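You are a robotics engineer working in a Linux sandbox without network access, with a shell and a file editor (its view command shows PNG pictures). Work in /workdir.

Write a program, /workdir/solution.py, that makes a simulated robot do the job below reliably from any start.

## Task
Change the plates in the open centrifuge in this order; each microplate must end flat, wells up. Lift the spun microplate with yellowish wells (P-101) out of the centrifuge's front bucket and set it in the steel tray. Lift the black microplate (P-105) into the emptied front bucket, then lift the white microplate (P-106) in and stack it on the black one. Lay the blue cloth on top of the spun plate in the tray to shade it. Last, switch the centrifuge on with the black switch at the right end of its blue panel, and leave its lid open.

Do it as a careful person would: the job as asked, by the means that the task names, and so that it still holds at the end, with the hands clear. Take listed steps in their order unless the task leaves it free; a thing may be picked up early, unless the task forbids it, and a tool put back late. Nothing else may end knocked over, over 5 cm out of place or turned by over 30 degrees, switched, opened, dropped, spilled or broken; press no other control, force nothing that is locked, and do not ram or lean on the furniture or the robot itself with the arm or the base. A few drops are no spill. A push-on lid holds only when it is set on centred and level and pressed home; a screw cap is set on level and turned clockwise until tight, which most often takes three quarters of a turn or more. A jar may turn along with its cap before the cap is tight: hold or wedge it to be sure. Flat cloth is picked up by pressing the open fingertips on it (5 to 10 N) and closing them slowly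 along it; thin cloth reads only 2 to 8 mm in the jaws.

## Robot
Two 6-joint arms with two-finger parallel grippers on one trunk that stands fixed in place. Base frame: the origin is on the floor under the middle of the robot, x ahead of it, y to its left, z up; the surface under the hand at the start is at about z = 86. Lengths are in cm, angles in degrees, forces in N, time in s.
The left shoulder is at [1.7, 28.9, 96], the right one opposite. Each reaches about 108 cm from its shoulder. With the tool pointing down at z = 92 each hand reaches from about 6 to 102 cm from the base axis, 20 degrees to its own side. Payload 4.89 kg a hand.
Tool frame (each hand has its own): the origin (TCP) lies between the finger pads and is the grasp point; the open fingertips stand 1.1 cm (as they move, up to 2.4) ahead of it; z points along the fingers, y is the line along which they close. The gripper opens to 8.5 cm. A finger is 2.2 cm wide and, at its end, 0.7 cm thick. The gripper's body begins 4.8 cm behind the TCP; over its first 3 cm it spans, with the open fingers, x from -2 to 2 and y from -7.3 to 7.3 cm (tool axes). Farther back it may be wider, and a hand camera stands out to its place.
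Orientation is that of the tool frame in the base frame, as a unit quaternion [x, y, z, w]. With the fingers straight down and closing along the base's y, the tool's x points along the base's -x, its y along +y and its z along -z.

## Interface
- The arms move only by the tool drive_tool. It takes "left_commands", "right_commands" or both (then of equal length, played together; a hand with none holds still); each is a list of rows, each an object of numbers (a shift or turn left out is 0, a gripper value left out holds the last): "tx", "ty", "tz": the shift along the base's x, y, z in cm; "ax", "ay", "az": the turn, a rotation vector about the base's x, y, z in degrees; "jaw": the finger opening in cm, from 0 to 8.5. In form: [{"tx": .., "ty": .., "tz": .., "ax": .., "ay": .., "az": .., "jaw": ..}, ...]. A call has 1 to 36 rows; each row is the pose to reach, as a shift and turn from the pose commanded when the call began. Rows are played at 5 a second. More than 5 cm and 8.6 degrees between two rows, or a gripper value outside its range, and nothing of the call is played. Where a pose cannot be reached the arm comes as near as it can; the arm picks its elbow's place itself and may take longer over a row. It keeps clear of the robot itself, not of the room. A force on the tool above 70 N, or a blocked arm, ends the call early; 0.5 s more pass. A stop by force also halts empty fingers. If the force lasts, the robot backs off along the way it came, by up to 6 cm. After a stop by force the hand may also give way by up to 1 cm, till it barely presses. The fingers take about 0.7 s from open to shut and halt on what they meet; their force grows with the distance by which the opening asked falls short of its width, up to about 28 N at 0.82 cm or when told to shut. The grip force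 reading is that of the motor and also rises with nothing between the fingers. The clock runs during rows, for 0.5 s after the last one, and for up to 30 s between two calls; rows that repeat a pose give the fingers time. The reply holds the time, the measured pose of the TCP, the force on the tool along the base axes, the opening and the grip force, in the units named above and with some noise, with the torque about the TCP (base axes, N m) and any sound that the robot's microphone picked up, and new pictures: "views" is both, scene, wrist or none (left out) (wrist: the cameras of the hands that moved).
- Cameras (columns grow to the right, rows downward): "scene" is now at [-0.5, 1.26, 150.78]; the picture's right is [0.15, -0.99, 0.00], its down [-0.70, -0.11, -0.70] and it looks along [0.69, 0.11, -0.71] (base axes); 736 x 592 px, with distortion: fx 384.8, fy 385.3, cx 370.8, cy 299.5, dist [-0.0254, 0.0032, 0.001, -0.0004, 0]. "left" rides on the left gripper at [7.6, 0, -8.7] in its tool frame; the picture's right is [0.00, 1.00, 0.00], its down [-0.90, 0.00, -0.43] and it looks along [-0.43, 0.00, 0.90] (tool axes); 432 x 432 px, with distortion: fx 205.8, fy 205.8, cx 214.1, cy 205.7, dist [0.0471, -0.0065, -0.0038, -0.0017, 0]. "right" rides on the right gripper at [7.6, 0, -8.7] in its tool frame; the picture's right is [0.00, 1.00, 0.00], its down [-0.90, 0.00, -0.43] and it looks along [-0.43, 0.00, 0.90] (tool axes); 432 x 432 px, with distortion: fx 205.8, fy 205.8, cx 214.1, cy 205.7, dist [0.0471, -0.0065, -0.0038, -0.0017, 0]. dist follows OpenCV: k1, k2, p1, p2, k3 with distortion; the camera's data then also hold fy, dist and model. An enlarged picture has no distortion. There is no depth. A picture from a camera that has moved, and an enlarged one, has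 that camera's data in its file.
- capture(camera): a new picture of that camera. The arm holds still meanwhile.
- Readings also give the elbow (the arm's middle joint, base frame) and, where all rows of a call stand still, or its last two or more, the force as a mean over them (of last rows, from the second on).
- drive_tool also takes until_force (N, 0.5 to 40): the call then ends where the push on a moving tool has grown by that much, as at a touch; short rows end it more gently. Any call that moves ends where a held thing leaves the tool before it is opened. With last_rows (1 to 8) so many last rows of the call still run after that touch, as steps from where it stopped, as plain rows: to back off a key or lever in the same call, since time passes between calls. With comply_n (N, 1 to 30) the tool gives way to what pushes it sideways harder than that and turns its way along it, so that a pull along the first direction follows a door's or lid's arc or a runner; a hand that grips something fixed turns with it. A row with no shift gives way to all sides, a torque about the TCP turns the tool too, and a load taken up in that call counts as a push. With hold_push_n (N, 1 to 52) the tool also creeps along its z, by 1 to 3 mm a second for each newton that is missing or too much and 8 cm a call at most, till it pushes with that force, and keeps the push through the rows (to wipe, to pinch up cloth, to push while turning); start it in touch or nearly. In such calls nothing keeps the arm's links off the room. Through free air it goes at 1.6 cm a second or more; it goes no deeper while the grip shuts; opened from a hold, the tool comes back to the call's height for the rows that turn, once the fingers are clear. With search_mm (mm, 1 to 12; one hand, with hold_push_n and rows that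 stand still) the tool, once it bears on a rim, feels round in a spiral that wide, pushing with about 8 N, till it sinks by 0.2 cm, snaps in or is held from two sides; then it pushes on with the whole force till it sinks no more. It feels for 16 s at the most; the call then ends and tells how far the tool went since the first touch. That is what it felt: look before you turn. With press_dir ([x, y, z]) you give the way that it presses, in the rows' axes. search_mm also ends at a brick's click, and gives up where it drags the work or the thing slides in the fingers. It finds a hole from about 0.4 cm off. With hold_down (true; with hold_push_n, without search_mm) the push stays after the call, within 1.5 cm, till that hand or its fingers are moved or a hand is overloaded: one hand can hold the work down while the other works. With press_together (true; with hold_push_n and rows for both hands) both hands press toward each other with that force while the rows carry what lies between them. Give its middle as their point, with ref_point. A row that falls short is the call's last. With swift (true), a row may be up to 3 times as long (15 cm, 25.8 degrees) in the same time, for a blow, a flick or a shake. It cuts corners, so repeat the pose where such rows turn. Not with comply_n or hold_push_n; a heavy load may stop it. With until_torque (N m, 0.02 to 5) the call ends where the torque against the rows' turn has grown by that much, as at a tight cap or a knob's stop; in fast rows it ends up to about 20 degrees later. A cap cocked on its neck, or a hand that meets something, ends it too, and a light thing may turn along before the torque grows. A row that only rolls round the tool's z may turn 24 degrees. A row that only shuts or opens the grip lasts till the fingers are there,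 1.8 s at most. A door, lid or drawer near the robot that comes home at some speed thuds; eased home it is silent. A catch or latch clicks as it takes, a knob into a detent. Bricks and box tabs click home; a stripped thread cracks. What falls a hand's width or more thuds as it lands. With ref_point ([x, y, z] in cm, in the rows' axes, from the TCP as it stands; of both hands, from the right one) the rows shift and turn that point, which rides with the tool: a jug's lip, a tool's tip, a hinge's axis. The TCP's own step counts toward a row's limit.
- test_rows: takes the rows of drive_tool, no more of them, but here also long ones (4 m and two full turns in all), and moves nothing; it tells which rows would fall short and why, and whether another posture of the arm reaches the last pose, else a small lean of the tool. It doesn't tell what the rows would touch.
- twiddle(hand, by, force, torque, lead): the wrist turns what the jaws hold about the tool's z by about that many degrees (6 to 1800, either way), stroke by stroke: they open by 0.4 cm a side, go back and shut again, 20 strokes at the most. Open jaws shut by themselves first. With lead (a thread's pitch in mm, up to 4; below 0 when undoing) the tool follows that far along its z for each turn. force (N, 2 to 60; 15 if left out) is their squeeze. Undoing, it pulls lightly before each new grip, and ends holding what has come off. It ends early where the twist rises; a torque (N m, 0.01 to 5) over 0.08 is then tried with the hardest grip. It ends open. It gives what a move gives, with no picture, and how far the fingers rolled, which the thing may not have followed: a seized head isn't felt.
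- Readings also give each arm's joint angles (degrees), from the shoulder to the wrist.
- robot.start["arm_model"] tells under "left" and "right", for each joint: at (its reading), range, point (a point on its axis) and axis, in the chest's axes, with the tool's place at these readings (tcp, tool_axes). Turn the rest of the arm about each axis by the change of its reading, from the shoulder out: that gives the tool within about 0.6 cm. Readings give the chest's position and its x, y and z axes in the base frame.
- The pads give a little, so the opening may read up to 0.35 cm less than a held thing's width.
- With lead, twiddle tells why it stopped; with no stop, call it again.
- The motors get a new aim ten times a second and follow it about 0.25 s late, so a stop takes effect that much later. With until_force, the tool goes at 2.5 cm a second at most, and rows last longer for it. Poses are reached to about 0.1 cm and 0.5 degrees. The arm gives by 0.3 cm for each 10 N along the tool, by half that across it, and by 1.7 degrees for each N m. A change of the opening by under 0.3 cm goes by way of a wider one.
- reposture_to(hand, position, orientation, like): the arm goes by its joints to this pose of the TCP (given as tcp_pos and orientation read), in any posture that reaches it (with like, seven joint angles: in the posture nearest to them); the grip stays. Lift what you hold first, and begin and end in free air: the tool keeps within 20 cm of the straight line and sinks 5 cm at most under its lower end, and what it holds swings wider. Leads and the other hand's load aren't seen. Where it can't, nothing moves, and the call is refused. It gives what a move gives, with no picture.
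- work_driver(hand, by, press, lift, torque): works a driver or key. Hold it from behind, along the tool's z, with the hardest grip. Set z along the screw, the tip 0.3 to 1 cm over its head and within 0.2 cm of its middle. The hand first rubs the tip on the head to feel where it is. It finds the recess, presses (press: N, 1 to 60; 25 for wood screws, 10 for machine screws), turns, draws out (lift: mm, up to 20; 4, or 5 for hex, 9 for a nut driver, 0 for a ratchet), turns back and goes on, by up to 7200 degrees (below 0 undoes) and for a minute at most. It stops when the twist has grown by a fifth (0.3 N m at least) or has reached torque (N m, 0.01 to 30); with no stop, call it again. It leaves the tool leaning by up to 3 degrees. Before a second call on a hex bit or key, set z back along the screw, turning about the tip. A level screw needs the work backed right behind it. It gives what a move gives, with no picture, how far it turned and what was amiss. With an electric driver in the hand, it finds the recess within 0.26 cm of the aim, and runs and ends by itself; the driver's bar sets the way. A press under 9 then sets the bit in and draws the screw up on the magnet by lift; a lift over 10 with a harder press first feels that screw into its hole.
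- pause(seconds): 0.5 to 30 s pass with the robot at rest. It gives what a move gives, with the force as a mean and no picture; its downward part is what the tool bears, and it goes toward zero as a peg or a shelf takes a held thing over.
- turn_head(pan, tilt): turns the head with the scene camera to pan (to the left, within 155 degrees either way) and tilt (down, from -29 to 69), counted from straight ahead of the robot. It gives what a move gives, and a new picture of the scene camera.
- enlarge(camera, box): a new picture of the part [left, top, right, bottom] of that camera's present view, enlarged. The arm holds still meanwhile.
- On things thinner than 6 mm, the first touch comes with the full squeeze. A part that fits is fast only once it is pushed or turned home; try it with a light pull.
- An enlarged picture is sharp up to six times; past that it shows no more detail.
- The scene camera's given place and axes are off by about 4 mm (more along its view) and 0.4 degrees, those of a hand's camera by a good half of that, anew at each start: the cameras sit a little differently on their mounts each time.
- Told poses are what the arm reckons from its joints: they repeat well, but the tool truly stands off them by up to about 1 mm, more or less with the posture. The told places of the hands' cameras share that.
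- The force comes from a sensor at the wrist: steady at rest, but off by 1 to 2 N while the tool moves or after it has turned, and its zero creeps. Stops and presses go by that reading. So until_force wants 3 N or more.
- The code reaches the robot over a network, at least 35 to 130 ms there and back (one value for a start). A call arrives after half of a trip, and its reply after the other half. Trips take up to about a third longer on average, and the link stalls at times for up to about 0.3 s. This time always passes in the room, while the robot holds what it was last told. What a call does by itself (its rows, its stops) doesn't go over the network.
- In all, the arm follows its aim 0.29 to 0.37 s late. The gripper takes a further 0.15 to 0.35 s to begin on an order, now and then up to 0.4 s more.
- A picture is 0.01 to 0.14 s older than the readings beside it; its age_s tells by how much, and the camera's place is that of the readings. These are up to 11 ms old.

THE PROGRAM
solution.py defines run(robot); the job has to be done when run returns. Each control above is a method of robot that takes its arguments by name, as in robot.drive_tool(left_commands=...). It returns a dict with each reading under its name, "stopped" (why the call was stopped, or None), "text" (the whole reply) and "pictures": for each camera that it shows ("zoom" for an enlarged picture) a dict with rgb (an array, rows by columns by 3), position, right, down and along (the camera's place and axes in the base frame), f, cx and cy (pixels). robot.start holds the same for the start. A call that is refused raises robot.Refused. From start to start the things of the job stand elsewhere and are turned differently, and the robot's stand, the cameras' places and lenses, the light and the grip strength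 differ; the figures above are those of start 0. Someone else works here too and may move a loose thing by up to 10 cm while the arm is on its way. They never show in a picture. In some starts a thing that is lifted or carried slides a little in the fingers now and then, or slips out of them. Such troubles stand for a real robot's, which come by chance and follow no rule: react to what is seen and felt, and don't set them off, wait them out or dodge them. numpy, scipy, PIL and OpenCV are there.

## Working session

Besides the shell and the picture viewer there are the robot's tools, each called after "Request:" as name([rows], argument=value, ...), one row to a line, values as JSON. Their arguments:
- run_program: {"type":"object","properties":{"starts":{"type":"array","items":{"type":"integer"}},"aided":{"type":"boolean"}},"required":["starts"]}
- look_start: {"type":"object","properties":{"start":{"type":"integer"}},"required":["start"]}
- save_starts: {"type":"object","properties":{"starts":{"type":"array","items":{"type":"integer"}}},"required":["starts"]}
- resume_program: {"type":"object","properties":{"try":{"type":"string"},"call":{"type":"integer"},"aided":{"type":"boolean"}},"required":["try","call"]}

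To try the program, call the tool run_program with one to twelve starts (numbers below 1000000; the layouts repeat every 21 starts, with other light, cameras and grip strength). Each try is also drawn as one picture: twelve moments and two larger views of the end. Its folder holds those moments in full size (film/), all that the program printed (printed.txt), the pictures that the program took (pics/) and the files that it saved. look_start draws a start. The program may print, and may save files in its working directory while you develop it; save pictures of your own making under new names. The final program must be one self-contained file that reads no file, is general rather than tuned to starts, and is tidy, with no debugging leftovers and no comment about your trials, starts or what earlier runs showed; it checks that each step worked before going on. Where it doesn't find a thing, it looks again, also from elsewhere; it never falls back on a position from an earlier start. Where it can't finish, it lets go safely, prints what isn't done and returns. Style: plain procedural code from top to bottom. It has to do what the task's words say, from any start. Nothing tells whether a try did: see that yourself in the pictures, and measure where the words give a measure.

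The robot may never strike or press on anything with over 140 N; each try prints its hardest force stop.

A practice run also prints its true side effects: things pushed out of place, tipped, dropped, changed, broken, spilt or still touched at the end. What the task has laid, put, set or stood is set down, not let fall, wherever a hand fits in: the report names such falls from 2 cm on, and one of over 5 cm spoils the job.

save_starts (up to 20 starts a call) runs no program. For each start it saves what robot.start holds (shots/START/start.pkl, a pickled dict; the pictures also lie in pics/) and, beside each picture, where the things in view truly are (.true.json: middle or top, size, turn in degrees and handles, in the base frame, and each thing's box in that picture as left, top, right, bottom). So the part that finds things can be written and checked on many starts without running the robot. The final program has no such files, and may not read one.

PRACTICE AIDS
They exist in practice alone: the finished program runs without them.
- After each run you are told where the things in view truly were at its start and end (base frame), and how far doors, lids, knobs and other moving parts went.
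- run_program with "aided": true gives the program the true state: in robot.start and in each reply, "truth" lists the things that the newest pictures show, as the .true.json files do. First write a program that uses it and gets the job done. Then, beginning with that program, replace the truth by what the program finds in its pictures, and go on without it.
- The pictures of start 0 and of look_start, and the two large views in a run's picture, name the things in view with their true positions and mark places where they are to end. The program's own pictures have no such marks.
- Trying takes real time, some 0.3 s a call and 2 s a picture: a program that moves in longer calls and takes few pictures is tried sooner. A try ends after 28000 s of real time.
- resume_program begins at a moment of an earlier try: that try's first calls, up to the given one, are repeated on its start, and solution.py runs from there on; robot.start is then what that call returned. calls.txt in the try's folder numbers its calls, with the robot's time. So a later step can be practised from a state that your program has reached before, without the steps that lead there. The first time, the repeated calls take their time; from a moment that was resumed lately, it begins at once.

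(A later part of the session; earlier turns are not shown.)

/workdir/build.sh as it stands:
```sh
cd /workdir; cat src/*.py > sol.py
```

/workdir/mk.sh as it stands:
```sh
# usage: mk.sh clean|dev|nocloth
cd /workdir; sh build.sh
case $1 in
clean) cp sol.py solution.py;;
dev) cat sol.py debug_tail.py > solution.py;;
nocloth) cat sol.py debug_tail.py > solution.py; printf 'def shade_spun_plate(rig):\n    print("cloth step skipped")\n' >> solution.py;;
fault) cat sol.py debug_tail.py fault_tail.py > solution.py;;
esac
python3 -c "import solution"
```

Request:
run_program(starts=[64,66,67,68,69,70,71,72,73,84,97,105])

```text
start 64: the program ran to its end; ended at 194 s after 119 calls; force stops 0; side effects: none; picture: runs/014_start64/film.png
truly, at the start (base frame, cm): clear microplate middle [102.5, -20.0, 81.9], turned 0.0 degrees; small steel tray middle [39.3, -2.5, 86.7], turned -65.0 degrees; black microplate middle [45.7, -22.1, 86.7], turned 179.0 degrees; centrifuge bucket B top [102.7, -20.0, 81.2], turned -90.0 degrees; white microplate middle [52.4, -37.0, 86.7], turned 172.0 degrees; blue cleaning cloth middle [37.9, 16.1, 86.3], its own corners [[32.6, 21.6, 86.1], [32.4, 21.1, 86.3], [32.6, 21.0, 86.5], [33.0, 21.5, 86.6]], 28% lying open; centrifuge power switch middle [71.5, -42.5, 86.6], turned to -18.0 degrees (shut -18.0, open 18.0); clear microplate middle [56.5, 2.4, 86.7], turned -88.0 degrees; centrifuge speed dial middle [71.4, -19.2, 86.9], turned to 0.0 degrees (shut -60.0, open 60.0); rotor turn key middle [72.4, -29.0, 85.8], slid to -0.0 (shut 0.0, open 0.3); centrifuge start key middle [72.4, -33.5, 85.8], slid to -0.0 (shut 0.0, open 0.3); hatch key middle [72.4, -25.0, 85.8], slid to -0.0 (shut 0.0, open 0.3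); centrifuge stop key middle [72.4, -37.8, 85.8], slid to -0.0 (shut 0.0, open 0.3)
truly, at the end (base frame, cm): clear microplate middle [39.3, -2.5, 87.1], turned 25.0 degrees; small steel tray middle [39.3, -2.5, 86.7], turned -65.0 degrees; black microplate middle [102.6, -20.0, 81.9], turned 180.0 degrees; centrifuge bucket B top [102.7, -20.0, 81.2], turned -90.0 degrees; white microplate middle [102.6, -20.0, 83.4], turned -180.0 degrees; blue cleaning cloth middle [39.0, -1.9, 88.2], its own corners [[32.0, 0.9, 87.5], [32.1, 0.2, 88.0], [32.3, 0.4, 88.2], [32.4, 1.1, 88.4]], 26% lying open; centrifuge power switch middle [72.1, -42.5, 86.6], turned to 18.0 degrees (shut -18.0, open 18.0); sample tube middle [40.0, 46.0, 91.7], turned -90.0 degrees; clear plate lid middle [55.5, -64.0, 86.5], turned -87.0 degrees; white reagent trough middle [37.0, -88.0, 88.0], turned -86.0 degrees; shaker speed dial middle [59.6, -89.6, 92.5], turned to -0.0 degrees (shut -60.0, open 60.0)
truly, parts that move: centrifuge power switch turns from -18 (shut) to 18 (open) degrees: -18 at the start, -18 to 18 on the way, 18 at the end; centrifuge speed dial turns from -60 (shut) to 60 (open) degrees: 0 at the start, 0 to 0 on the way, 0 at the end; rotor turn key slides from 0 (shut) to 3 (open) mm: -0 at the start, -0 to -0 on the way, -0 at the end; centrifuge start key slides from 0 (shut) to 3 (open) mm: -0 at the start, -0 to -0 on the way, -0 at the end; hatch key slides from 0 (shut) to 3 (open) mm: -0 at the start, -0 to -0 on the way, -0 at the end; centrifuge stop key slides from 0 (shut) to 3 (open) mm: -0 at the start, -0 to -0 on the way, -0 at the end; lid lock bolt slides from 0 (shut) to 24 (open) mm: -0 at the start, -0 to -0 on the way, -0 at the end; lid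 release lever turns from -18 (shut) to 18 (open) degrees: 18 at the start, 18 to 18 on the way, 18 at the end
The plates are changed, the spun one is shaded and the centrifuge is on.

start 66: the program ran to its end; ended at 204 s after 119 calls; force stops 0; side effects: none; picture: runs/014_start66/film.png
truly, at the start (base frame, cm): clear microplate middle [102.5, -20.0, 81.9], turned 0.0 degrees; small steel tray middle [40.5, -1.9, 86.7], turned 162.0 degrees; black microplate middle [46.5, -17.5, 86.7], turned 0.0 degrees; centrifuge bucket B top [102.7, -20.0, 81.2], turned -90.0 degrees; white microplate middle [54.4, -43.5, 86.7], turned -14.0 degrees; blue cleaning cloth middle [37.9, 16.1, 86.3], its own corners [[32.6, 21.6, 86.1], [32.4, 21.1, 86.3], [32.6, 21.0, 86.5], [33.0, 21.5, 86.6]], 28% lying open; centrifuge power switch middle [71.5, -42.5, 86.6], turned to -18.0 degrees (shut -18.0, open 18.0); clear plate lid middle [55.5, -64.0, 86.5], turned -87.0 degrees; centrifuge stop key middle [72.4, -37.8, 85.8], slid to -0.0 (shut 0.0, open 0.3); centrifuge start key middle [72.4, -33.5, 85.8], slid to -0.0 (shut 0.0, open 0.3); rotor turn key middle [72.4, -29.0, 85.8], slid to -0.0 (shut 0.0, open 0.3); hatch key middle [72.4, -25.0, 85.8], slid to -0.0 (shut 0.0, open 0.3); clear microplate middle [57.8, 4.0, 86.7], turned -88.0 degrees; centrifuge speed dial middle [71.4, -19.2, 86.9], turned to 0.0 degrees (shut -60.0, open 60.0)
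truly, at the end (base frame, cm): clear microplate middle [40.6, -1.8, 87.1], turned 73.0 degrees; small steel tray middle [40.5, -1.9, 86.7], turned 162.0 degrees; black microplate middle [102.7, -20.0, 81.9], turned 0.0 degrees; centrifuge bucket B top [102.7, -20.0, 81.2], turned -90.0 degrees; white microplate middle [102.7, -20.0, 83.4], turned 0.0 degrees; blue cleaning cloth middle [40.4, -1.8, 88.3], its own corners [[33.8, -5.3, 88.0], [34.2, -5.7, 88.2], [34.3, -5.4, 88.3], [33.9, -5.0, 88.5]], 26% lying open; centrifuge power switch middle [72.1, -42.5, 86.6], turned to 18.0 degrees (shut -18.0, open 18.0); sample tube middle [40.0, 46.0, 91.7], turned -90.0 degrees; clear plate lid middle [55.5, -64.0, 86.5], turned -87.0 degrees; white reagent trough middle [37.0, -88.0, 88.0], turned -86.0 degrees; shaker speed dial middle [59.6, -89.6, 92.5], turned to -0.0 degrees (shut -60.0, open 60.0)
truly, parts that move: centrifuge power switch turns from -18 (shut) to 18 (open) degrees: -18 at the start, -18 to 18 on the way, 18 at the end; centrifuge stop key slides from 0 (shut) to 3 (open) mm: -0 at the start, -0 to -0 on the way, -0 at the end; centrifuge start key slides from 0 (shut) to 3 (open) mm: -0 at the start, -0 to -0 on the way, -0 at the end; rotor turn key slides from 0 (shut) to 3 (open) mm: -0 at the start, -0 to -0 on the way, -0 at the end; hatch key slides from 0 (shut) to 3 (open) mm: -0 at the start, -0 to -0 on the way, -0 at the end; centrifuge speed dial turns from -60 (shut) to 60 (open) degrees: 0 at the start, 0 to 0 on the way, 0 at the end; lid lock bolt slides from 0 (shut) to 24 (open) mm: -0 at the start, -0 to -0 on the way, -0 at the end; lid release lever turns from -18 (shut) to 18 (open) degrees: 18 at the start, 18 to 18 on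 the way, 18 at the end
The plates are changed, the spun one is shaded and the centrifuge is on.

start 67: the program ran to its end; ended at 204 s after 119 calls; force stops 0; side effects: none; picture: runs/014_start67/film.png
truly, at the start (base frame, cm): clear microplate middle [102.5, -25.0, 81.9], turned 0.0 degrees; small steel tray middle [37.8, -4.4, 86.7], turned 78.0 degrees; black microplate middle [43.4, -22.5, 86.7], turned 0.0 degrees; centrifuge bucket B top [102.7, -25.0, 81.2], turned -90.0 degrees; white microplate middle [51.5, -39.6, 86.7], turned -73.0 degrees; blue cleaning cloth middle [37.9, 11.1, 86.3], its own corners [[32.6, 16.6, 86.1], [32.4, 16.1, 86.3], [32.6, 16.0, 86.5], [33.0, 16.5, 86.6]], 28% lying open; centrifuge power switch middle [71.5, -47.5, 86.6], turned to -18.0 degrees (shut -18.0, open 18.0); clear plate lid middle [55.5, -69.0, 86.5], turned -87.0 degrees; centrifuge stop key middle [72.4, -42.8, 85.8], slid to -0.0 (shut 0.0, open 0.3); clear microplate middle [54.7, -1.0, 86.7], turned -88.0 degrees; centrifuge start key middle [72.4, -38.5, 85.8], slid to -0.0 (shut 0.0, open 0.3); rotor turn key middle [72.4, -34.0, 85.8], slid to -0.0 (shut 0.0, open 0.3); hatch key middle [72.4, -30.0, 85.8], slid to -0.0 (shut 0.0, open 0.3); centrifuge speed dial middle [71.4, -24.2, 86.9], turned to 0.0 degrees (shut -60.0, open 60.0)
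truly, at the end (base frame, cm): clear microplate middle [37.9, -4.3, 87.1], turned -12.0 degrees; small steel tray middle [37.8, -4.4, 86.7], turned 78.0 degrees; black microplate middle [102.7, -25.0, 81.9], turned 0.0 degrees; centrifuge bucket B top [102.7, -25.0, 81.2], turned -90.0 degrees; white microplate middle [102.7, -24.9, 83.4], turned 0.0 degrees; blue cleaning cloth middle [37.8, -3.5, 88.2], its own corners [[34.3, 3.3, 87.2], [34.1, 2.6, 87.7], [34.2, 2.6, 87.9], [34.8, 3.0, 88.0]], 26% lying open; centrifuge power switch middle [72.1, -47.5, 86.6], turned to 18.0 degrees (shut -18.0, open 18.0); blue tube cap middle [40.0, 41.0, 97.1], turned -90.0 degrees; sample tube middle [40.0, 41.0, 91.7], turned -90.0 degrees; clear plate lid middle [55.5, -69.0, 86.5], turned -87.0 degrees; centrifuge stop key middle [72.4, -42.8, 85.8], slid to -0.0 (shut 0.0, open 0.3); centrifuge start key middle [72.4, -38.5, 85.8], slid to -0.0 (shut 0.0, open 0.3)
truly, parts that move: centrifuge power switch turns from -18 (shut) to 18 (open) degrees: -18 at the start, -18 to 18 on the way, 18 at the end; centrifuge stop key slides from 0 (shut) to 3 (open) mm: -0 at the start, -0 to -0 on the way, -0 at the end; centrifuge start key slides from 0 (shut) to 3 (open) mm: -0 at the start, -0 to -0 on the way, -0 at the end; rotor turn key slides from 0 (shut) to 3 (open) mm: -0 at the start, -0 to -0 on the way, -0 at the end; hatch key slides from 0 (shut) to 3 (open) mm: -0 at the start, -0 to -0 on the way, -0 at the end; centrifuge speed dial turns from -60 (shut) to 60 (open) degrees: 0 at the start, 0 to 0 on the way, 0 at the end; lid release lever turns from -18 (shut) to 18 (open) degrees: 18 at the start, 18 to 18 on the way, 18 at the end; lid lock bolt slides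 from 0 (shut) to 24 (open) mm: -0 at the start, -0 to -0 on the way, -0 at the end
The plates are changed, the spun one is shaded and the centrifuge is on.

start 68: the program ran to its end; ended at 195 s after 119 calls; force stops 0; side effects: none; picture: runs/014_start68/film.png
truly, at the start (base frame, cm): clear microplate middle [102.5, -20.0, 81.9], turned 0.0 degrees; small steel tray middle [39.7, -2.0, 86.7], turned -90.0 degrees; black microplate middle [45.8, -18.4, 86.7], turned -58.0 degrees; centrifuge bucket B top [102.7, -20.0, 81.2], turned -90.0 degrees; white microplate middle [54.7, -42.0, 86.7], turned 0.0 degrees; blue cleaning cloth middle [37.9, 16.1, 86.3], its own corners [[32.6, 21.6, 86.1], [32.4, 21.1, 86.3], [32.6, 21.0, 86.5], [33.0, 21.5, 86.6]], 28% lying open; centrifuge power switch middle [71.5, -42.5, 86.6], turned to -18.0 degrees (shut -18.0, open 18.0); centrifuge stop key middle [72.4, -37.8, 85.8], slid to -0.0 (shut 0.0, open 0.3); centrifuge start key middle [72.4, -33.5, 85.8], slid to -0.0 (shut 0.0, open 0.3); rotor turn key middle [72.4, -29.0, 85.8], slid to -0.0 (shut 0.0, open 0.3); hatch key middle [72.4, -25.0, 85.8], slid to -0.0 (shut 0.0, open 0.3); clear microplate middle [58.2, 4.0, 86.7], turned -88.0 degrees; centrifuge speed dial middle [71.4, -19.2, 86.9], turned to 0.0 degrees (shut -60.0, open 60.0); clear plate lid middle [55.5, -64.0, 86.5], turned -87.0 degrees; lid release lever middle [72.1, -2.2, 86.6], turned to 18.0 degrees (shut -18.0, open 18.0); blue tube cap middle [40.0, 46.0, 97.1], turned -90.0 degrees
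truly, at the end (base frame, cm): clear microplate middle [39.7, -2.0, 87.1], turned 0.0 degrees; small steel tray middle [39.7, -2.0, 86.7], turned -90.0 degrees; black microplate middle [102.6, -20.1, 81.9], turned 0.0 degrees; centrifuge bucket B top [102.7, -20.0, 81.2], turned -90.0 degrees; white microplate middle [102.6, -20.1, 83.4], turned 0.0 degrees; blue cleaning cloth middle [39.7, -1.6, 88.2], its own corners [[34.7, 4.1, 87.6], [34.5, 3.6, 88.1], [34.8, 3.5, 88.3], [35.2, 4.0, 88.4]], 26% lying open; centrifuge power switch middle [72.1, -42.5, 86.6], turned to 18.0 degrees (shut -18.0, open 18.0); sample tube middle [40.0, 46.0, 91.7], turned -90.0 degrees; clear plate lid middle [55.5, -64.0, 86.5], turned -87.0 degrees; white reagent trough middle [37.0, -88.0, 88.0], turned -86.0 degrees; shaker speed dial middle [59.6, -89.6, 92.5], turned to -0.0 degrees (shut -60.0, open 60.0)
truly, parts that move: centrifuge power switch turns from -18 (shut) to 18 (open) degrees: -18 at the start, -18 to 18 on the way, 18 at the end; centrifuge stop key slides from 0 (shut) to 3 (open) mm: -0 at the start, -0 to -0 on the way, -0 at the end; centrifuge start key slides from 0 (shut) to 3 (open) mm: -0 at the start, -0 to -0 on the way, -0 at the end; rotor turn key slides from 0 (shut) to 3 (open) mm: -0 at the start, -0 to -0 on the way, -0 at the end; hatch key slides from 0 (shut) to 3 (open) mm: -0 at the start, -0 to -0 on the way, -0 at the end; centrifuge speed dial turns from -60 (shut) to 60 (open) degrees: 0 at the start, 0 to 0 on the way, 0 at the end; lid release lever turns from -18 (shut) to 18 (open) degrees: 18 at the start, 18 to 18 on the way, 18 at the end; lid lock bolt slides from 0 (shut) to 24 (open) mm: -0 at the start, -0 to -0 on the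 way, -0 at the end
The plates are changed, the spun one is shaded and the centrifuge is on.

start 69: the program ran to its end; ended at 214 s after 133 calls; force stops 0; side effects: none; picture: runs/014_start69/film.png
truly, at the start (base frame, cm): clear microplate middle [102.5, -20.0, 81.9], turned 0.0 degrees; small steel tray middle [39.8, -2.0, 86.7], turned -90.0 degrees; black microplate middle [45.6, -17.9, 86.7], turned 94.0 degrees; centrifuge bucket B top [102.7, -20.0, 81.2], turned -90.0 degrees; white microplate middle [54.8, -42.0, 86.7], turned 0.0 degrees; blue cleaning cloth middle [37.9, 16.1, 86.3], its own corners [[32.6, 21.6, 86.1], [32.4, 21.1, 86.3], [32.6, 21.0, 86.5], [33.0, 21.5, 86.6]], 28% lying open; centrifuge power switch middle [71.5, -42.5, 86.6], turned to -18.0 degrees (shut -18.0, open 18.0); centrifuge stop key middle [72.4, -37.8, 85.8], slid to -0.0 (shut 0.0, open 0.3); centrifuge start key middle [72.4, -33.5, 85.8], slid to -0.0 (shut 0.0, open 0.3); rotor turn key middle [72.4, -29.0, 85.8], slid to -0.0 (shut 0.0, open 0.3); clear plate lid middle [55.5, -64.0, 86.5], turned -87.0 degrees; hatch key middle [72.4, -25.0, 85.8], slid to -0.0 (shut 0.0, open 0.3); centrifuge speed dial middle [71.4, -19.2, 86.9], turned to 0.0 degrees (shut -60.0, open 60.0); clear microplate middle [58.3, 4.0, 86.7], turned -88.0 degrees
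truly, at the end (base frame, cm): clear microplate middle [39.8, -2.0, 87.1], turned 1.0 degrees; small steel tray middle [39.8, -2.0, 86.7], turned -90.0 degrees; black microplate middle [102.7, -19.9, 81.9], turned 0.0 degrees; centrifuge bucket B top [102.7, -20.0, 81.2], turned -90.0 degrees; white microplate middle [102.6, -20.0, 83.4], turned 0.0 degrees; blue cleaning cloth middle [39.6, -1.5, 88.2], its own corners [[34.6, 4.1, 87.5], [34.5, 3.7, 88.1], [34.7, 3.6, 88.2], [35.1, 4.2, 88.4]], 26% lying open; centrifuge power switch middle [72.1, -42.5, 86.6], turned to 18.0 degrees (shut -18.0, open 18.0); blue tube cap middle [40.0, 46.0, 97.1], turned -90.0 degrees; sample tube middle [40.0, 46.0, 91.7], turned -90.0 degrees; clear plate lid middle [55.5, -64.0, 86.5], turned -87.0 degrees; white reagent trough middle [37.0, -88.0, 88.0], turned -86.0 degrees; shaker speed dial middle [59.6, -89.6, 92.5], turned to -0.0 degrees (shut -60.0, open 60.0)
truly, parts that move: centrifuge power switch turns from -18 (shut) to 18 (open) degrees: -18 at the start, -18 to 18 on the way, 18 at the end; centrifuge stop key slides from 0 (shut) to 3 (open) mm: -0 at the start, -0 to -0 on the way, -0 at the end; centrifuge start key slides from 0 (shut) to 3 (open) mm: -0 at the start, -0 to -0 on the way, -0 at the end; rotor turn key slides from 0 (shut) to 3 (open) mm: -0 at the start, -0 to -0 on the way, -0 at the end; hatch key slides from 0 (shut) to 3 (open) mm: -0 at the start, -0 to -0 on the way, -0 at the end; centrifuge speed dial turns from -60 (shut) to 60 (open) degrees: 0 at the start, 0 to 0 on the way, 0 at the end; lid lock bolt slides from 0 (shut) to 24 (open) mm: -0 at the start, -0 to -0 on the way, -0 at the end; lid release lever turns from -18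 (shut) to 18 (open) degrees: 18 at the start, 18 to 18 on the way, 18 at the end
The plates are changed, the spun one is shaded and the centrifuge is on.

start 70: the program ran to its end; ended at 249 s after 159 calls; force stops 0; side effects: none; picture: runs/014_start70/film.png
truly, at the start (base frame, cm): clear microplate middle [102.5, -20.0, 81.9], turned 0.0 degrees; small steel tray middle [38.2, 0.2, 86.7], turned 88.0 degrees; black microplate middle [45.7, -21.4, 86.7], turned -93.0 degrees; centrifuge bucket B top [102.7, -20.0, 81.2], turned -90.0 degrees; white microplate middle [54.2, -36.6, 86.7], turned 31.0 degrees; blue cleaning cloth middle [37.9, 16.1, 86.3], its own corners [[32.6, 21.6, 86.1], [32.4, 21.1, 86.3], [32.6, 21.0, 86.5], [33.0, 21.5, 86.6]], 28% lying open; centrifuge power switch middle [71.5, -42.5, 86.6], turned to -18.0 degrees (shut -18.0, open 18.0); clear plate lid middle [55.5, -64.0, 86.5], turned -87.0 degrees; centrifuge stop key middle [72.4, -37.8, 85.8], slid to -0.0 (shut 0.0, open 0.3); clear microplate middle [58.4, 4.0, 86.7], turned -88.0 degrees; centrifuge start key middle [72.4, -33.5, 85.8], slid to -0.0 (shut 0.0, open 0.3); rotor turn key middle [72.4, -29.0, 85.8], slid to -0.0 (shut 0.0, open 0.3); hatch key middle [72.4, -25.0, 85.8], slid to -0.0 (shut 0.0, open 0.3); blue tube cap middle [40.0, 46.0, 97.1], turned -90.0 degrees; lid release lever middle [72.1, -2.2, 86.6], turned to 18.0 degrees (shut -18.0, open 18.0); centrifuge speed dial middle [71.4, -19.2, 86.9], turned to 0.0 degrees (shut -60.0, open 60.0)
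truly, at the end (base frame, cm): clear microplate middle [38.3, 0.2, 87.1], turned -2.0 degrees; small steel tray middle [38.2, 0.2, 86.7], turned 88.0 degrees; black microplate middle [102.6, -19.9, 81.9], turned -180.0 degrees; centrifuge bucket B top [102.7, -20.0, 81.2], turned -90.0 degrees; white microplate middle [102.6, -20.0, 83.4], turned 0.0 degrees; blue cleaning cloth middle [38.2, 0.9, 88.2], its own corners [[33.5, 6.7, 87.4], [33.3, 6.2, 87.9], [33.5, 6.2, 88.1], [34.0, 6.8, 88.2]], 26% lying open; centrifuge power switch middle [72.1, -42.5, 86.6], turned to 18.0 degrees (shut -18.0, open 18.0); blue tube cap middle [40.0, 46.0, 97.1], turned -90.0 degrees; sample tube middle [40.0, 46.0, 91.7], turned -90.0 degrees; clear plate lid middle [55.5, -64.0, 86.5], turned -87.0 degrees; white reagent trough middle [37.0, -88.0, 88.0], turned -86.0 degrees; shaker speed dial middle [59.6, -89.6, 92.5], turned to -0.0 degrees (shut -60.0, open 60.0)
truly, parts that move: centrifuge power switch turns from -18 (shut) to 18 (open) degrees: -18 at the start, -18 to 18 on the way, 18 at the end; centrifuge stop key slides from 0 (shut) to 3 (open) mm: -0 at the start, -0 to -0 on the way, -0 at the end; centrifuge start key slides from 0 (shut) to 3 (open) mm: -0 at the start, -0 to -0 on the way, -0 at the end; rotor turn key slides from 0 (shut) to 3 (open) mm: -0 at the start, -0 to -0 on the way, -0 at the end; hatch key slides from 0 (shut) to 3 (open) mm: -0 at the start, -0 to -0 on the way, -0 at the end; lid release lever turns from -18 (shut) to 18 (open) degrees: 18 at the start, 18 to 18 on the way, 18 at the end; centrifuge speed dial turns from -60 (shut) to 60 (open) degrees: 0 at the start, 0 to 0 on the way, 0 at the end; lid lock bolt slides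 from 0 (shut) to 24 (open) mm: -0 at the start, -0 to -0 on the way, -0 at the end
The plates are changed, the spun one is shaded and the centrifuge is on.

start 71: the program ran to its end; ended at 192 s after 119 calls; force stops 0; side effects: none; picture: runs/014_start71/film.png
truly, at the start (base frame, cm): clear microplate middle [102.5, -20.0, 81.9], turned 0.0 degrees; small steel tray middle [40.8, -0.7, 86.7], turned 114.0 degrees; black microplate middle [45.2, -15.7, 86.7], turned 0.0 degrees; centrifuge bucket B top [102.7, -20.0, 81.2], turned -90.0 degrees; white microplate middle [51.2, -30.3, 86.7], turned 31.0 degrees; blue cleaning cloth middle [37.9, 16.1, 86.3], its own corners [[32.6, 21.6, 86.1], [32.4, 21.1, 86.3], [32.6, 21.0, 86.5], [33.0, 21.5, 86.6]], 28% lying open; centrifuge power switch middle [71.5, -42.5, 86.6], turned to -18.0 degrees (shut -18.0, open 18.0); clear microplate middle [56.5, 5.8, 86.7], turned -88.0 degrees
truly, at the end (base frame, cm): clear microplate middle [40.8, -0.6, 87.1], turned 24.0 degrees; small steel tray middle [40.8, -0.7, 86.7], turned 114.0 degrees; black microplate middle [102.5, -20.0, 81.9], turned 0.0 degrees; centrifuge bucket B top [102.7, -20.0, 81.2], turned -90.0 degrees; white microplate middle [102.6, -19.9, 83.4], turned 0.0 degrees; blue cleaning cloth middle [40.7, -0.6, 88.2], its own corners [[33.7, 2.5, 87.9], [33.8, 1.9, 88.2], [34.1, 1.9, 88.3], [34.2, 2.6, 88.5]], 26% lying open; centrifuge power switch middle [72.1, -42.5, 86.6], turned to 18.0 degrees (shut -18.0, open 18.0); sample tube middle [40.0, 46.0, 91.7], turned -90.0 degrees; clear plate lid middle [55.5, -64.0, 86.5], turned -87.0 degrees; white reagent trough middle [37.0, -88.0, 88.0], turned -86.0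 degrees; shaker speed dial middle [59.6, -89.6, 92.5], turned to -0.0 degrees (shut -60.0, open 60.0)
truly, parts that move: centrifuge power switch turns from -18 (shut) to 18 (open) degrees: -18 at the start, -18 to 18 on the way, 18 at the end; rotor turn key slides from 0 (shut) to 3 (open) mm: -0 at the start, -0 to -0 on the way, -0 at the end; centrifuge start key slides from 0 (shut) to 3 (open) mm: -0 at the start, -0 to -0 on the way, -0 at the end; hatch key slides from 0 (shut) to 3 (open) mm: -0 at the start, -0 to -0 on the way, -0 at the end; centrifuge speed dial turns from -60 (shut) to 60 (open) degrees: 0 at the start, 0 to 0 on the way, 0 at the end; centrifuge stop key slides from 0 (shut) to 3 (open) mm: -0 at the start, -0 to -0 on the way, -0 at the end; lid release lever turns from -18 (shut) to 18 (open) degrees: 18 at the start, 18 to 18 on the way, 18 at the end; lid lock bolt slides from 0 (shut) to 24 (open) mm: -0 at the start, -0 to -0 on the way, -0 at the end
The plates are changed, the spun one is shaded and the centrifuge is on.

start 72: the program ran to its end; ended at 201 s after 119 calls; force stops 0; side effects: none; picture: runs/014_start72/film.png
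truly, at the start (base frame, cm): clear microplate middle [102.5, -20.0, 81.9], turned 0.0 degrees; small steel tray middle [41.2, -1.1, 86.7], turned 116.0 degrees; black microplate middle [46.9, -22.2, 86.7], turned 82.0 degrees; centrifuge bucket B top [102.7, -20.0, 81.2], turned -90.0 degrees; white microplate middle [56.1, -42.8, 86.7], turned 92.0 degrees; blue cleaning cloth middle [37.9, 16.1, 86.3], its own corners [[32.6, 21.6, 86.1], [32.4, 21.1, 86.3], [32.6, 21.0, 86.5], [33.0, 21.5, 86.6]], 28% lying open; centrifuge power switch middle [71.5, -42.5, 86.6], turned to -18.0 degrees (shut -18.0, open 18.0); centrifuge stop key middle [72.4, -37.8, 85.8], slid to -0.0 (shut 0.0, open 0.3); centrifuge start key middle [72.4, -33.5, 85.8], slid to -0.0 (shut 0.0, open 0.3); rotor turn key middle [72.4, -29.0, 85.8], slid to -0.0 (shut 0.0, open 0.3); clear plate lid middle [55.5, -64.0, 86.5], turned -87.0 degrees; hatch key middle [72.4, -25.0, 85.8], slid to -0.0 (shut 0.0, open 0.3); centrifuge speed dial middle [71.4, -19.2, 86.9], turned to 0.0 degrees (shut -60.0, open 60.0); clear microplate middle [58.6, 4.0, 86.7], turned -88.0 degrees
truly, at the end (base frame, cm): clear microplate middle [41.3, -1.0, 87.1], turned 26.0 degrees; small steel tray middle [41.2, -1.1, 86.7], turned 116.0 degrees; black microplate middle [102.6, -20.1, 81.9], turned 0.0 degrees; centrifuge bucket B top [102.7, -20.0, 81.2], turned -90.0 degrees; white microplate middle [102.7, -20.1, 83.4], turned 180.0 degrees; blue cleaning cloth middle [41.0, -1.0, 88.2], its own corners [[34.0, 1.9, 87.8], [34.1, 1.2, 88.1], [34.3, 1.2, 88.3], [34.4, 2.0, 88.4]], 26% lying open; centrifuge power switch middle [72.1, -42.5, 86.6], turned to 18.0 degrees (shut -18.0, open 18.0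); blue tube cap middle [40.0, 46.0, 97.1], turned -90.0 degrees; sample tube middle [40.0, 46.0, 91.7], turned -90.0 degrees; clear plate lid middle [55.5, -64.0, 86.5], turned -87.0 degrees; white reagent trough middle [37.0, -88.0, 88.0], turned -86.0 degrees; shaker speed dial middle [59.6, -89.6, 92.5], turned to -0.0 degrees (shut -60.0, open 60.0); centrifuge stop key middle [72.4, -37.8, 85.8], slid to -0.0 (shut 0.0, open 0.3)
truly, parts that move: centrifuge power switch turns from -18 (shut) to 18 (open) degrees: -18 at the start, -18 to 18 on the way, 18 at the end; centrifuge stop key slides from 0 (shut) to 3 (open) mm: -0 at the start, -0 to -0 on the way, -0 at the end; centrifuge start key slides from 0 (shut) to 3 (open) mm: -0 at the start, -0 to -0 on the way, -0 at the end; rotor turn key slides from 0 (shut) to 3 (open) mm: -0 at the start, -0 to -0 on the way, -0 at the end; hatch key slides from 0 (shut) to 3 (open) mm: -0 at the start, -0 to -0 on the way, -0 at the end; centrifuge speed dial turns from -60 (shut) to 60 (open) degrees: 0 at the start, 0 to 0 on the way, 0 at the end; shaker speed dial turns from -60 (shut) to 60 (open) degrees: -0 at the start, -0 to -0 on the way, -0 at the end; lid lock bolt slides from 0 (shut) to 24 (open) mm: -0 at the start, -0 to -0 on the way, -0 at the end
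The plates are changed, the spun one is shaded and the centrifuge is on.

start 73: the program ran to its end; ended at 206 s after 129 calls; force stops 0; side effects: none; picture: runs/014_start73/film.png
truly, at the start (base frame, cm): clear microplate middle [102.5, -20.0, 81.9], turned 0.0 degrees; small steel tray middle [38.7, -2.0, 86.7], turned -90.0 degrees; black microplate middle [47.5, -17.5, 86.7], turned 34.0 degrees; centrifuge bucket B top [102.7, -20.0, 81.2], turned -90.0 degrees; white microplate middle [53.1, -37.2, 86.7], turned 94.0 degrees; blue cleaning cloth middle [37.9, 16.1, 86.3], its own corners [[32.6, 21.6, 86.1], [32.4, 21.1, 86.3], [32.6, 21.0, 86.5], [33.0, 21.5, 86.6]], 28% lying open; centrifuge power switch middle [71.5, -42.5, 86.6], turned to -18.0 degrees (shut -18.0, open 18.0); clear microplate middle [57.2, 4.0, 86.7], turned -88.0 degrees; centrifuge stop key middle [72.4, -37.8, 85.8], slid to -0.0 (shut 0.0, open 0.3); centrifuge start key middle [72.4, -33.5, 85.8], slid to -0.0 (shut 0.0, open 0.3); rotor turn key middle [72.4, -29.0, 85.8], slid to -0.0 (shut 0.0, open 0.3); clear plate lid middle [55.5, -64.0, 86.5], turned -87.0 degrees; lid release lever middle [72.1, -2.2, 86.6], turned to 18.0 degrees (shut -18.0, open 18.0); hatch key middle [72.4, -25.0, 85.8], slid to -0.0 (shut 0.0, open 0.3); centrifuge speed dial middle [71.4, -19.2, 86.9], turned to 0.0 degrees (shut -60.0, open 60.0); blue tube cap middle [40.0, 46.0, 97.1], turned -90.0 degrees
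truly, at the end (base frame, cm): clear microplate middle [38.8, -2.0, 87.1], turned 0.0 degrees; small steel tray middle [38.7, -2.0, 86.7], turned -90.0 degrees; black microplate middle [102.7, -20.0, 81.9], turned 0.0 degrees; centrifuge bucket B top [102.7, -20.0, 81.2], turned -90.0 degrees; white microplate middle [102.6, -20.0, 83.4], turned 180.0 degrees; blue cleaning cloth middle [38.8, -1.9, 88.2], its own corners [[33.8, 3.8, 87.9], [33.5, 3.0, 88.2], [33.8, 3.0, 88.3], [34.2, 3.6, 88.5]], 26% lying open; centrifuge power switch middle [72.1, -42.5, 86.6], turned to 18.0 degrees (shut -18.0, open 18.0); sample tube middle [40.0, 46.0, 91.7], turned -90.0 degrees; clear plate lid middle [55.5, -64.0, 86.5], turned -87.0 degrees; white reagent trough middle [37.0, -88.0, 88.0], turned -86.0 degrees; shaker speed dial middle [59.6, -89.6, 92.5], turned to -0.0 degrees (shut -60.0, open 60.0)
truly, parts that move: centrifuge power switch turns from -18 (shut) to 18 (open) degrees: -18 at the start, -18 to 18 on the way, 18 at the end; centrifuge stop key slides from 0 (shut) to 3 (open) mm: -0 at the start, -0 to -0 on the way, -0 at the end; centrifuge start key slides from 0 (shut) to 3 (open) mm: -0 at the start, -0 to -0 on the way, -0 at the end; rotor turn key slides from 0 (shut) to 3 (open) mm: -0 at the start, -0 to -0 on the way, -0 at the end; lid release lever turns from -18 (shut) to 18 (open) degrees: 18 at the start, 18 to 18 on the way, 18 at the end; hatch key slides from 0 (shut) to 3 (open) mm: -0 at the start, -0 to -0 on the way, -0 at the end; centrifuge speed dial turns from -60 (shut) to 60 (open) degrees: 0 at the start, 0 to 0 on the way, 0 at the end; lid lock bolt slides from 0 (shut) to 24 (open) mm: -0 at the start, -0 to -0 on the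 way, -0 at the end
The plates are changed, the spun one is shaded and the centrifuge is on.

start 84: the program ran to its end; ended at 216 s after 130 calls; force stops 0; side effects: none; picture: runs/014_start84/film.png
truly, at the start (base frame, cm): clear microplate middle [107.5, -15.0, 81.9], turned 0.0 degrees; small steel tray middle [44.7, 2.5, 86.7], turned 97.0 degrees; black microplate middle [50.3, -15.3, 86.7], turned -14.0 degrees; centrifuge bucket B top [107.7, -15.0, 81.2], turned -90.0 degrees; white microplate middle [57.0, -33.1, 86.7], turned 111.0 degrees; blue cleaning cloth middle [42.9, 21.1, 86.3], its own corners [[37.6, 26.6, 86.1], [37.4, 26.1, 86.3], [37.6, 26.0, 86.5], [38.0, 26.5, 86.6]], 28% lying open; centrifuge power switch middle [76.5, -37.5, 86.6], turned to -18.0 degrees (shut -18.0, open 18.0); clear microplate middle [60.1, 9.0, 86.7], turned -88.0 degrees; centrifuge stop key middle [77.4, -32.8, 85.8], slid to -0.0 (shut 0.0, open 0.3); clear plate lid middle [60.5, -59.0, 86.5], turned -87.0 degrees; centrifuge start key middle [77.4, -28.5, 85.8], slid to -0.0 (shut 0.0, open 0.3); rotor turn key middle [77.4, -24.0, 85.8], slid to -0.0 (shut 0.0, open 0.3); hatch key middle [77.4, -20.0, 85.8], slid to -0.0 (shut 0.0, open 0.3); centrifuge speed dial middle [76.4, -14.2, 86.9], turned to 0.0 degrees (shut -60.0, open 60.0); blue tube cap middle [45.0, 51.0, 97.1], turned -90.0 degrees; lid release lever middle [77.1, 2.8, 86.6], turned to 18.0 degrees (shut -18.0, open 18.0)
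truly, at the end (base frame, cm): clear microplate middle [44.8, 2.6, 87.1], turned 8.0 degrees; small steel tray middle [44.7, 2.5, 86.7], turned 97.0 degrees; black microplate middle [107.8, -15.0, 81.9], turned 0.0 degrees; centrifuge bucket B top [107.7, -15.0, 81.2], turned -90.0 degrees; white microplate middle [107.7, -14.9, 83.4], turned -180.0 degrees; blue cleaning cloth middle [44.7, 2.6, 88.2], its own corners [[39.2, 7.7, 87.6], [38.9, 7.1, 88.1], [39.2, 7.0, 88.3], [39.5, 7.6, 88.5]], 26% lying open; centrifuge power switch middle [77.1, -37.5, 86.6], turned to 18.0 degrees (shut -18.0, open 18.0); blue tube cap middle [45.0, 51.0, 97.1], turned -90.0 degrees; sample tube middle [45.0, 51.0, 91.7], turned -90.0 degrees; clear plate lid middle [60.5, -59.0, 86.5], turned -87.0 degrees; white reagent trough middle [42.0, -83.0, 88.0], turned -86.0 degrees; shaker speed dial middle [64.6, -84.6, 92.5], turned to -0.0 degrees (shut -60.0, open 60.0)
truly, parts that move: centrifuge power switch turns from -18 (shut) to 18 (open) degrees: -18 at the start, -18 to 18 on the way, 18 at the end; centrifuge stop key slides from 0 (shut) to 3 (open) mm: -0 at the start, -0 to -0 on the way, -0 at the end; centrifuge start key slides from 0 (shut) to 3 (open) mm: -0 at the start, -0 to -0 on the way, -0 at the end; rotor turn key slides from 0 (shut) to 3 (open) mm: -0 at the start, -0 to -0 on the way, -0 at the end; hatch key slides from 0 (shut) to 3 (open) mm: -0 at the start, -0 to -0 on the way, -0 at the end; centrifuge speed dial turns from -60 (shut) to 60 (open) degrees: 0 at the start, 0 to 0 on the way, 0 at the end; lid release lever turns from -18 (shut) to 18 (open) degrees: 18 at the start, 18 to 18 on the way, 18 at the end; shaker speed dial turns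 from -60 (shut) to 60 (open) degrees: -0 at the start, -0 to -0 on the way, -0 at the end
The plates are changed, the spun one is shaded and the centrifuge is on.

start 97: the program ran to its end; ended at 204 s after 126 calls; force stops 0; side effects: none; picture: runs/014_start97/film.png
truly, at the start (base frame, cm): clear microplate middle [102.5, -20.0, 81.9], turned 0.0 degrees; small steel tray middle [39.1, -4.0, 86.7], turned 161.0 degrees; black microplate middle [45.2, -18.9, 86.7], turned 0.0 degrees; centrifuge bucket B top [102.7, -20.0, 81.2], turned -90.0 degrees; white microplate middle [51.7, -41.1, 86.7], turned -92.0 degrees; blue cleaning cloth middle [37.9, 16.1, 86.3], its own corners [[32.6, 21.6, 86.1], [32.4, 21.1, 86.3], [32.6, 21.0, 86.5], [33.0, 21.5, 86.6]], 28% lying open; centrifuge power switch middle [71.5, -42.5, 86.6], turned to -18.0 degrees (shut -18.0, open 18.0); clear microplate middle [56.5, 2.6, 86.7], turned -88.0 degrees; centrifuge stop key middle [72.4, -37.8, 85.8], slid to -0.0 (shut 0.0, open 0.3); centrifuge start key middle [72.4, -33.5, 85.8], slid to -0.0 (shut 0.0, open 0.3); rotor turn key middle [72.4, -29.0, 85.8], slid to -0.0 (shut 0.0, open 0.3); hatch key middle [72.4, -25.0, 85.8], slid to -0.0 (shut 0.0, open 0.3); clear plate lid middle [55.5, -64.0, 86.5], turned -87.0 degrees; lid release lever middle [72.1, -2.2, 86.6], turned to 18.0 degrees (shut -18.0, open 18.0); centrifuge speed dial middle [71.4, -19.2, 86.9], turned to 0.0 degrees (shut -60.0, open 60.0); blue tube cap middle [40.0, 46.0, 97.1], turned -90.0 degrees
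truly, at the end (base frame, cm): clear microplate middle [39.1, -4.0, 87.1], turned 71.0 degrees; small steel tray middle [39.1, -4.0, 86.7], turned 161.0 degrees; black microplate middle [102.6, -19.9, 81.9], turned 0.0 degrees; centrifuge bucket B top [102.7, -20.0, 81.2], turned -90.0 degrees; white microplate middle [102.6, -19.9, 83.4], turned 0.0 degrees; blue cleaning cloth middle [38.9, -4.1, 88.2], its own corners [[31.8, -6.7, 87.7], [32.3, -7.2, 88.1], [32.4, -7.0, 88.3], [32.1, -6.5, 88.4]], 27% lying open; centrifuge power switch middle [72.1, -42.5, 86.6], turned to 18.0 degrees (shut -18.0, open 18.0); blue tube cap middle [40.0, 46.0, 97.1], turned -90.0 degrees; sample tube middle [40.0, 46.0, 91.7], turned -90.0 degrees; clear plate lid middle [55.5, -64.0, 86.5], turned -87.0 degrees; white reagent trough middle [37.0, -88.0, 88.0], turned -86.0 degrees; shaker speed dial middle [59.6, -89.6, 92.5], turned to -0.0 degrees (shut -60.0, open 60.0)
truly, parts that move: centrifuge power switch turns from -18 (shut) to 18 (open) degrees: -18 at the start, -18 to 18 on the way, 18 at the end; centrifuge stop key slides from 0 (shut) to 3 (open) mm: -0 at the start, -0 to -0 on the way, -0 at the end; centrifuge start key slides from 0 (shut) to 3 (open) mm: -0 at the start, -0 to -0 on the way, -0 at the end; rotor turn key slides from 0 (shut) to 3 (open) mm: -0 at the start, -0 to -0 on the way, -0 at the end; hatch key slides from 0 (shut) to 3 (open) mm: -0 at the start, -0 to -0 on the way, -0 at the end; lid release lever turns from -18 (shut) to 18 (open) degrees: 18 at the start, 18 to 18 on the way, 18 at the end; centrifuge speed dial turns from -60 (shut) to 60 (open) degrees: 0 at the start, 0 to 0 on the way, 0 at the end; lid lock bolt slides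 from 0 (shut) to 24 (open) mm: -0 at the start, -0 to -0 on the way, -0 at the end
The plates are changed, the spun one is shaded and the centrifuge is on.

start 105: the program ran to its end; ended at 235 s after 140 calls; force stops 0; side effects: none; picture: runs/014_start105/film.png
truly, at the start (base frame, cm): clear microplate middle [107.5, -15.0, 81.9], turned 0.0 degrees; small steel tray middle [44.7, 2.5, 86.7], turned 97.0 degrees; black microplate middle [50.3, -15.3, 86.7], turned -14.0 degrees; centrifuge bucket B top [107.7, -15.0, 81.2], turned -90.0 degrees; white microplate middle [57.0, -33.1, 86.7], turned 111.0 degrees; blue cleaning cloth middle [42.9, 21.1, 86.3], its own corners [[37.6, 26.6, 86.1], [37.4, 26.1, 86.3], [37.6, 26.0, 86.5], [38.0, 26.5, 86.6]], 28% lying open; centrifuge power switch middle [76.5, -37.5, 86.6], turned to -18.0 degrees (shut -18.0, open 18.0); clear plate lid middle [60.5, -59.0, 86.5], turned -87.0 degrees; centrifuge stop key middle [77.4, -32.8, 85.8], slid to -0.0 (shut 0.0, open 0.3); clear microplate middle [60.1, 9.0, 86.7], turned -88.0 degrees; centrifuge start key middle [77.4, -28.5, 85.8], slid to -0.0 (shut 0.0, open 0.3); rotor turn key middle [77.4, -24.0, 85.8], slid to -0.0 (shut 0.0, open 0.3); hatch key middle [77.4, -20.0, 85.8], slid to -0.0 (shut 0.0, open 0.3); blue tube cap middle [45.0, 51.0, 97.1], turned -90.0 degrees; centrifuge speed dial middle [76.4, -14.2, 86.9], turned to 0.0 degrees (shut -60.0, open 60.0)
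truly, at the end (base frame, cm): clear microplate middle [44.6, 2.6, 87.1], turned 7.0 degrees; small steel tray middle [44.7, 2.5, 86.7], turned 97.0 degrees; black microplate middle [107.7, -14.9, 81.9], turned 0.0 degrees; centrifuge bucket B top [107.7, -15.0, 81.2], turned -90.0 degrees; white microplate middle [107.7, -14.9, 83.4], turned -180.0 degrees; blue cleaning cloth middle [44.7, 2.5, 88.2], its own corners [[39.0, 7.5, 88.1], [39.0, 6.8, 88.2], [39.2, 6.9, 88.4], [39.5, 7.5, 88.5]], 26% lying open; centrifuge power switch middle [77.1, -37.5, 86.6], turned to 18.0 degrees (shut -18.0, open 18.0); blue tube cap middle [45.0, 51.0, 97.1], turned -90.0 degrees; sample tube middle [45.0, 51.0, 91.7], turned -90.0 degrees; clear plate lid middle [60.5, -59.0, 86.5], turned -87.0 degrees; white reagent trough middle [42.0, -83.0, 88.0], turned -86.0 degrees; shaker speed dial middle [64.6, -84.6, 92.5], turned to -0.0 degrees (shut -60.0, open 60.0)
truly, parts that move: centrifuge power switch turns from -18 (shut) to 18 (open) degrees: -18 at the start, -18 to 18 on the way, 18 at the end; centrifuge stop key slides from 0 (shut) to 3 (open) mm: -0 at the start, -0 to -0 on the way, -0 at the end; centrifuge start key slides from 0 (shut) to 3 (open) mm: -0 at the start, -0 to -0 on the way, -0 at the end; rotor turn key slides from 0 (shut) to 3 (open) mm: -0 at the start, -0 to -0 on the way, -0 at the end; hatch key slides from 0 (shut) to 3 (open) mm: -0 at the start, -0 to -0 on the way, -0 at the end; centrifuge speed dial turns from -60 (shut) to 60 (open) degrees: 0 at the start, 0 to 0 on the way, 0 at the end; shaker speed dial turns from -60 (shut) to 60 (open) degrees: -0 at the start, -0 to -0 on the way, -0 at the end; lid lock bolt slides from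 0 (shut) to 24 (open) mm: -0 at the start, -0 to -0 on the way, -0 at the end
The plates are changed, the spun one is shaded and the centrifuge is on.
```

```bash
cd /workdir && sh mk.sh clean; python3 summ.py 014 | sed 's/ True//g; s/touch/T/g; s/None:spun s/s/; s/ err=[^]]*]//g' | tr -d '\n' | sed 's/runs/\n/g; s/  */ /g'; echo; for s in 69 70 73 105; do grep -A16 "left the tool" runs/014_start$s/log.txt | grep "< locate_plate"; done
```

```text
/014_start105 e0.45 cal0.80 e0.34 e0.27 e0.81 spun e0.55 e0.99 T1.33 e1.00 black hold(0.02,-0.33,t4.9) T1.53 e0.87 white PICKFAIL SLIP@<56.53 -31.95 92.02 white hold(0.06,-0.43,t7.1) hold(0.04,-0.43,t7.0) T1.57 cloth T1.5 e0.97 T1.2 s1.00 s0.00 T-0.01 s0.35
/014_start64 e0.00 cal0.54 e0.78 spun e0.26 e1.00 T1.21 e0.96 black T1.27 e0.79 white T1.29 cloth T1.52 e0.91 T0.82 s1.00 s0.00 T0.06 s0.34
/014_start66 e0.40 cal0.50 e0.80 spun e0.47 e0.98 T1.29 e0.98 black T1.22 e0.80 white T1.27 cloth T1.54 e0.98 T1.03 s1.00 s0.00 T-0.05 s0.35
/014_start67 e0.23 cal0.74 e0.80 spun e0.30 e0.99 T1.23 e0.98 black T1.28 e0.80 white T1.27 cloth T1.43 e0.93 T0.94 s0.98 s0.00 T-0.02 s0.32
/014_start68 e-0.27 cal0.56 e0.79 spun e0.51 e0.99 T1.17 e0.94 black T1.29 e0.78 white T1.33 cloth T1.49 e0.96 T0.75 s1.00 s0.00 T0.08 s0.31
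/014_start69 e0.26 cal0.75 e0.74 spun e0.56 e0.95 T1.24 e0.91 black SLIP@<80.24 -10.21 91.36 None:black black hold(-0.01,-0.91,t6.0) hold(0.00,-0.95,t5.9) T2.1 e0.77 white hold(0.01,-0.20,t1.8) hold(0.01,-0.33,t1.8) T1.62 cloth T1.47 e0.97 T0.75 s0.98 s0.00 T0.01 s0.33
/014_start70 e0.32 cal0.49 e0.76 spun e0.38 e0.99 T1.28 e0.59 False spun e0.43 e0.99 T1.23 e0.63 False spun e0.43 e0.99 T1.25 e0.90 black T1.15 e0.75 white T1.31 cloth T1.47 e0.94 T0.72 s0.99 s0.00 T0.02 s0.34
/014_start71 e-0.07 cal1.16 e0.81 spun e-0.09 e1.00 T1.23 e0.97 black T1.28 e0.82 white T1.27 cloth T1.54 e0.95 T0.82 s1.00 s0.00 T0.05 s0.35
/014_start72 e0.29 cal1.12 e0.77 spun e0.49 e0.99 T1.31 e0.96 black T1.21 e0.81 white T1.28 cloth T1.46 e0.98 T0.69 s0.98 s0.00 T-0.03 s0.39
/014_start73 e-0.26 cal0.60 e0.66 spun e0.29 e0.99 T1.24 e0.83 black None:black PICKFAIL black hold(-0.04,-0.32,t3.1) hold(-0.01,-0.48,t3.2) T1.69 e0.70 white T1.36 cloth T1.5 e0.97 T0.95 s1.00 s0.00 T-0.05 s0.28
/014_start84 e0.56 cal0.55 e0.34 e0.28 e0.77 spun e0.69 e0.98 T1.5 e0.99 black hold(-0.04,-0.34,t4.0) hold(-0.07,-0.36,t4.3) T1.31 e0.88 white T1.22 cloth T1.46 e0.92 T0.76 s0.99 s0.00 T-0.09 s0.33
/014_start97 e0.52 cal0.86 e0.83 spun e0.63 e1.00 T1.17 e0.99 black PICKFAIL black T1.24 e0.87 white T1.33 cloth T1.67 e0.99 T1.43 s1.00 s0.00 T0.01 s0.36
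 < locate_plate -> <71.67 -10.11 85.84 y-0.2 t2.5> 
 < locate_plate -> <56.51 -32.40 85.98 y-65.6 t0.0> 
```

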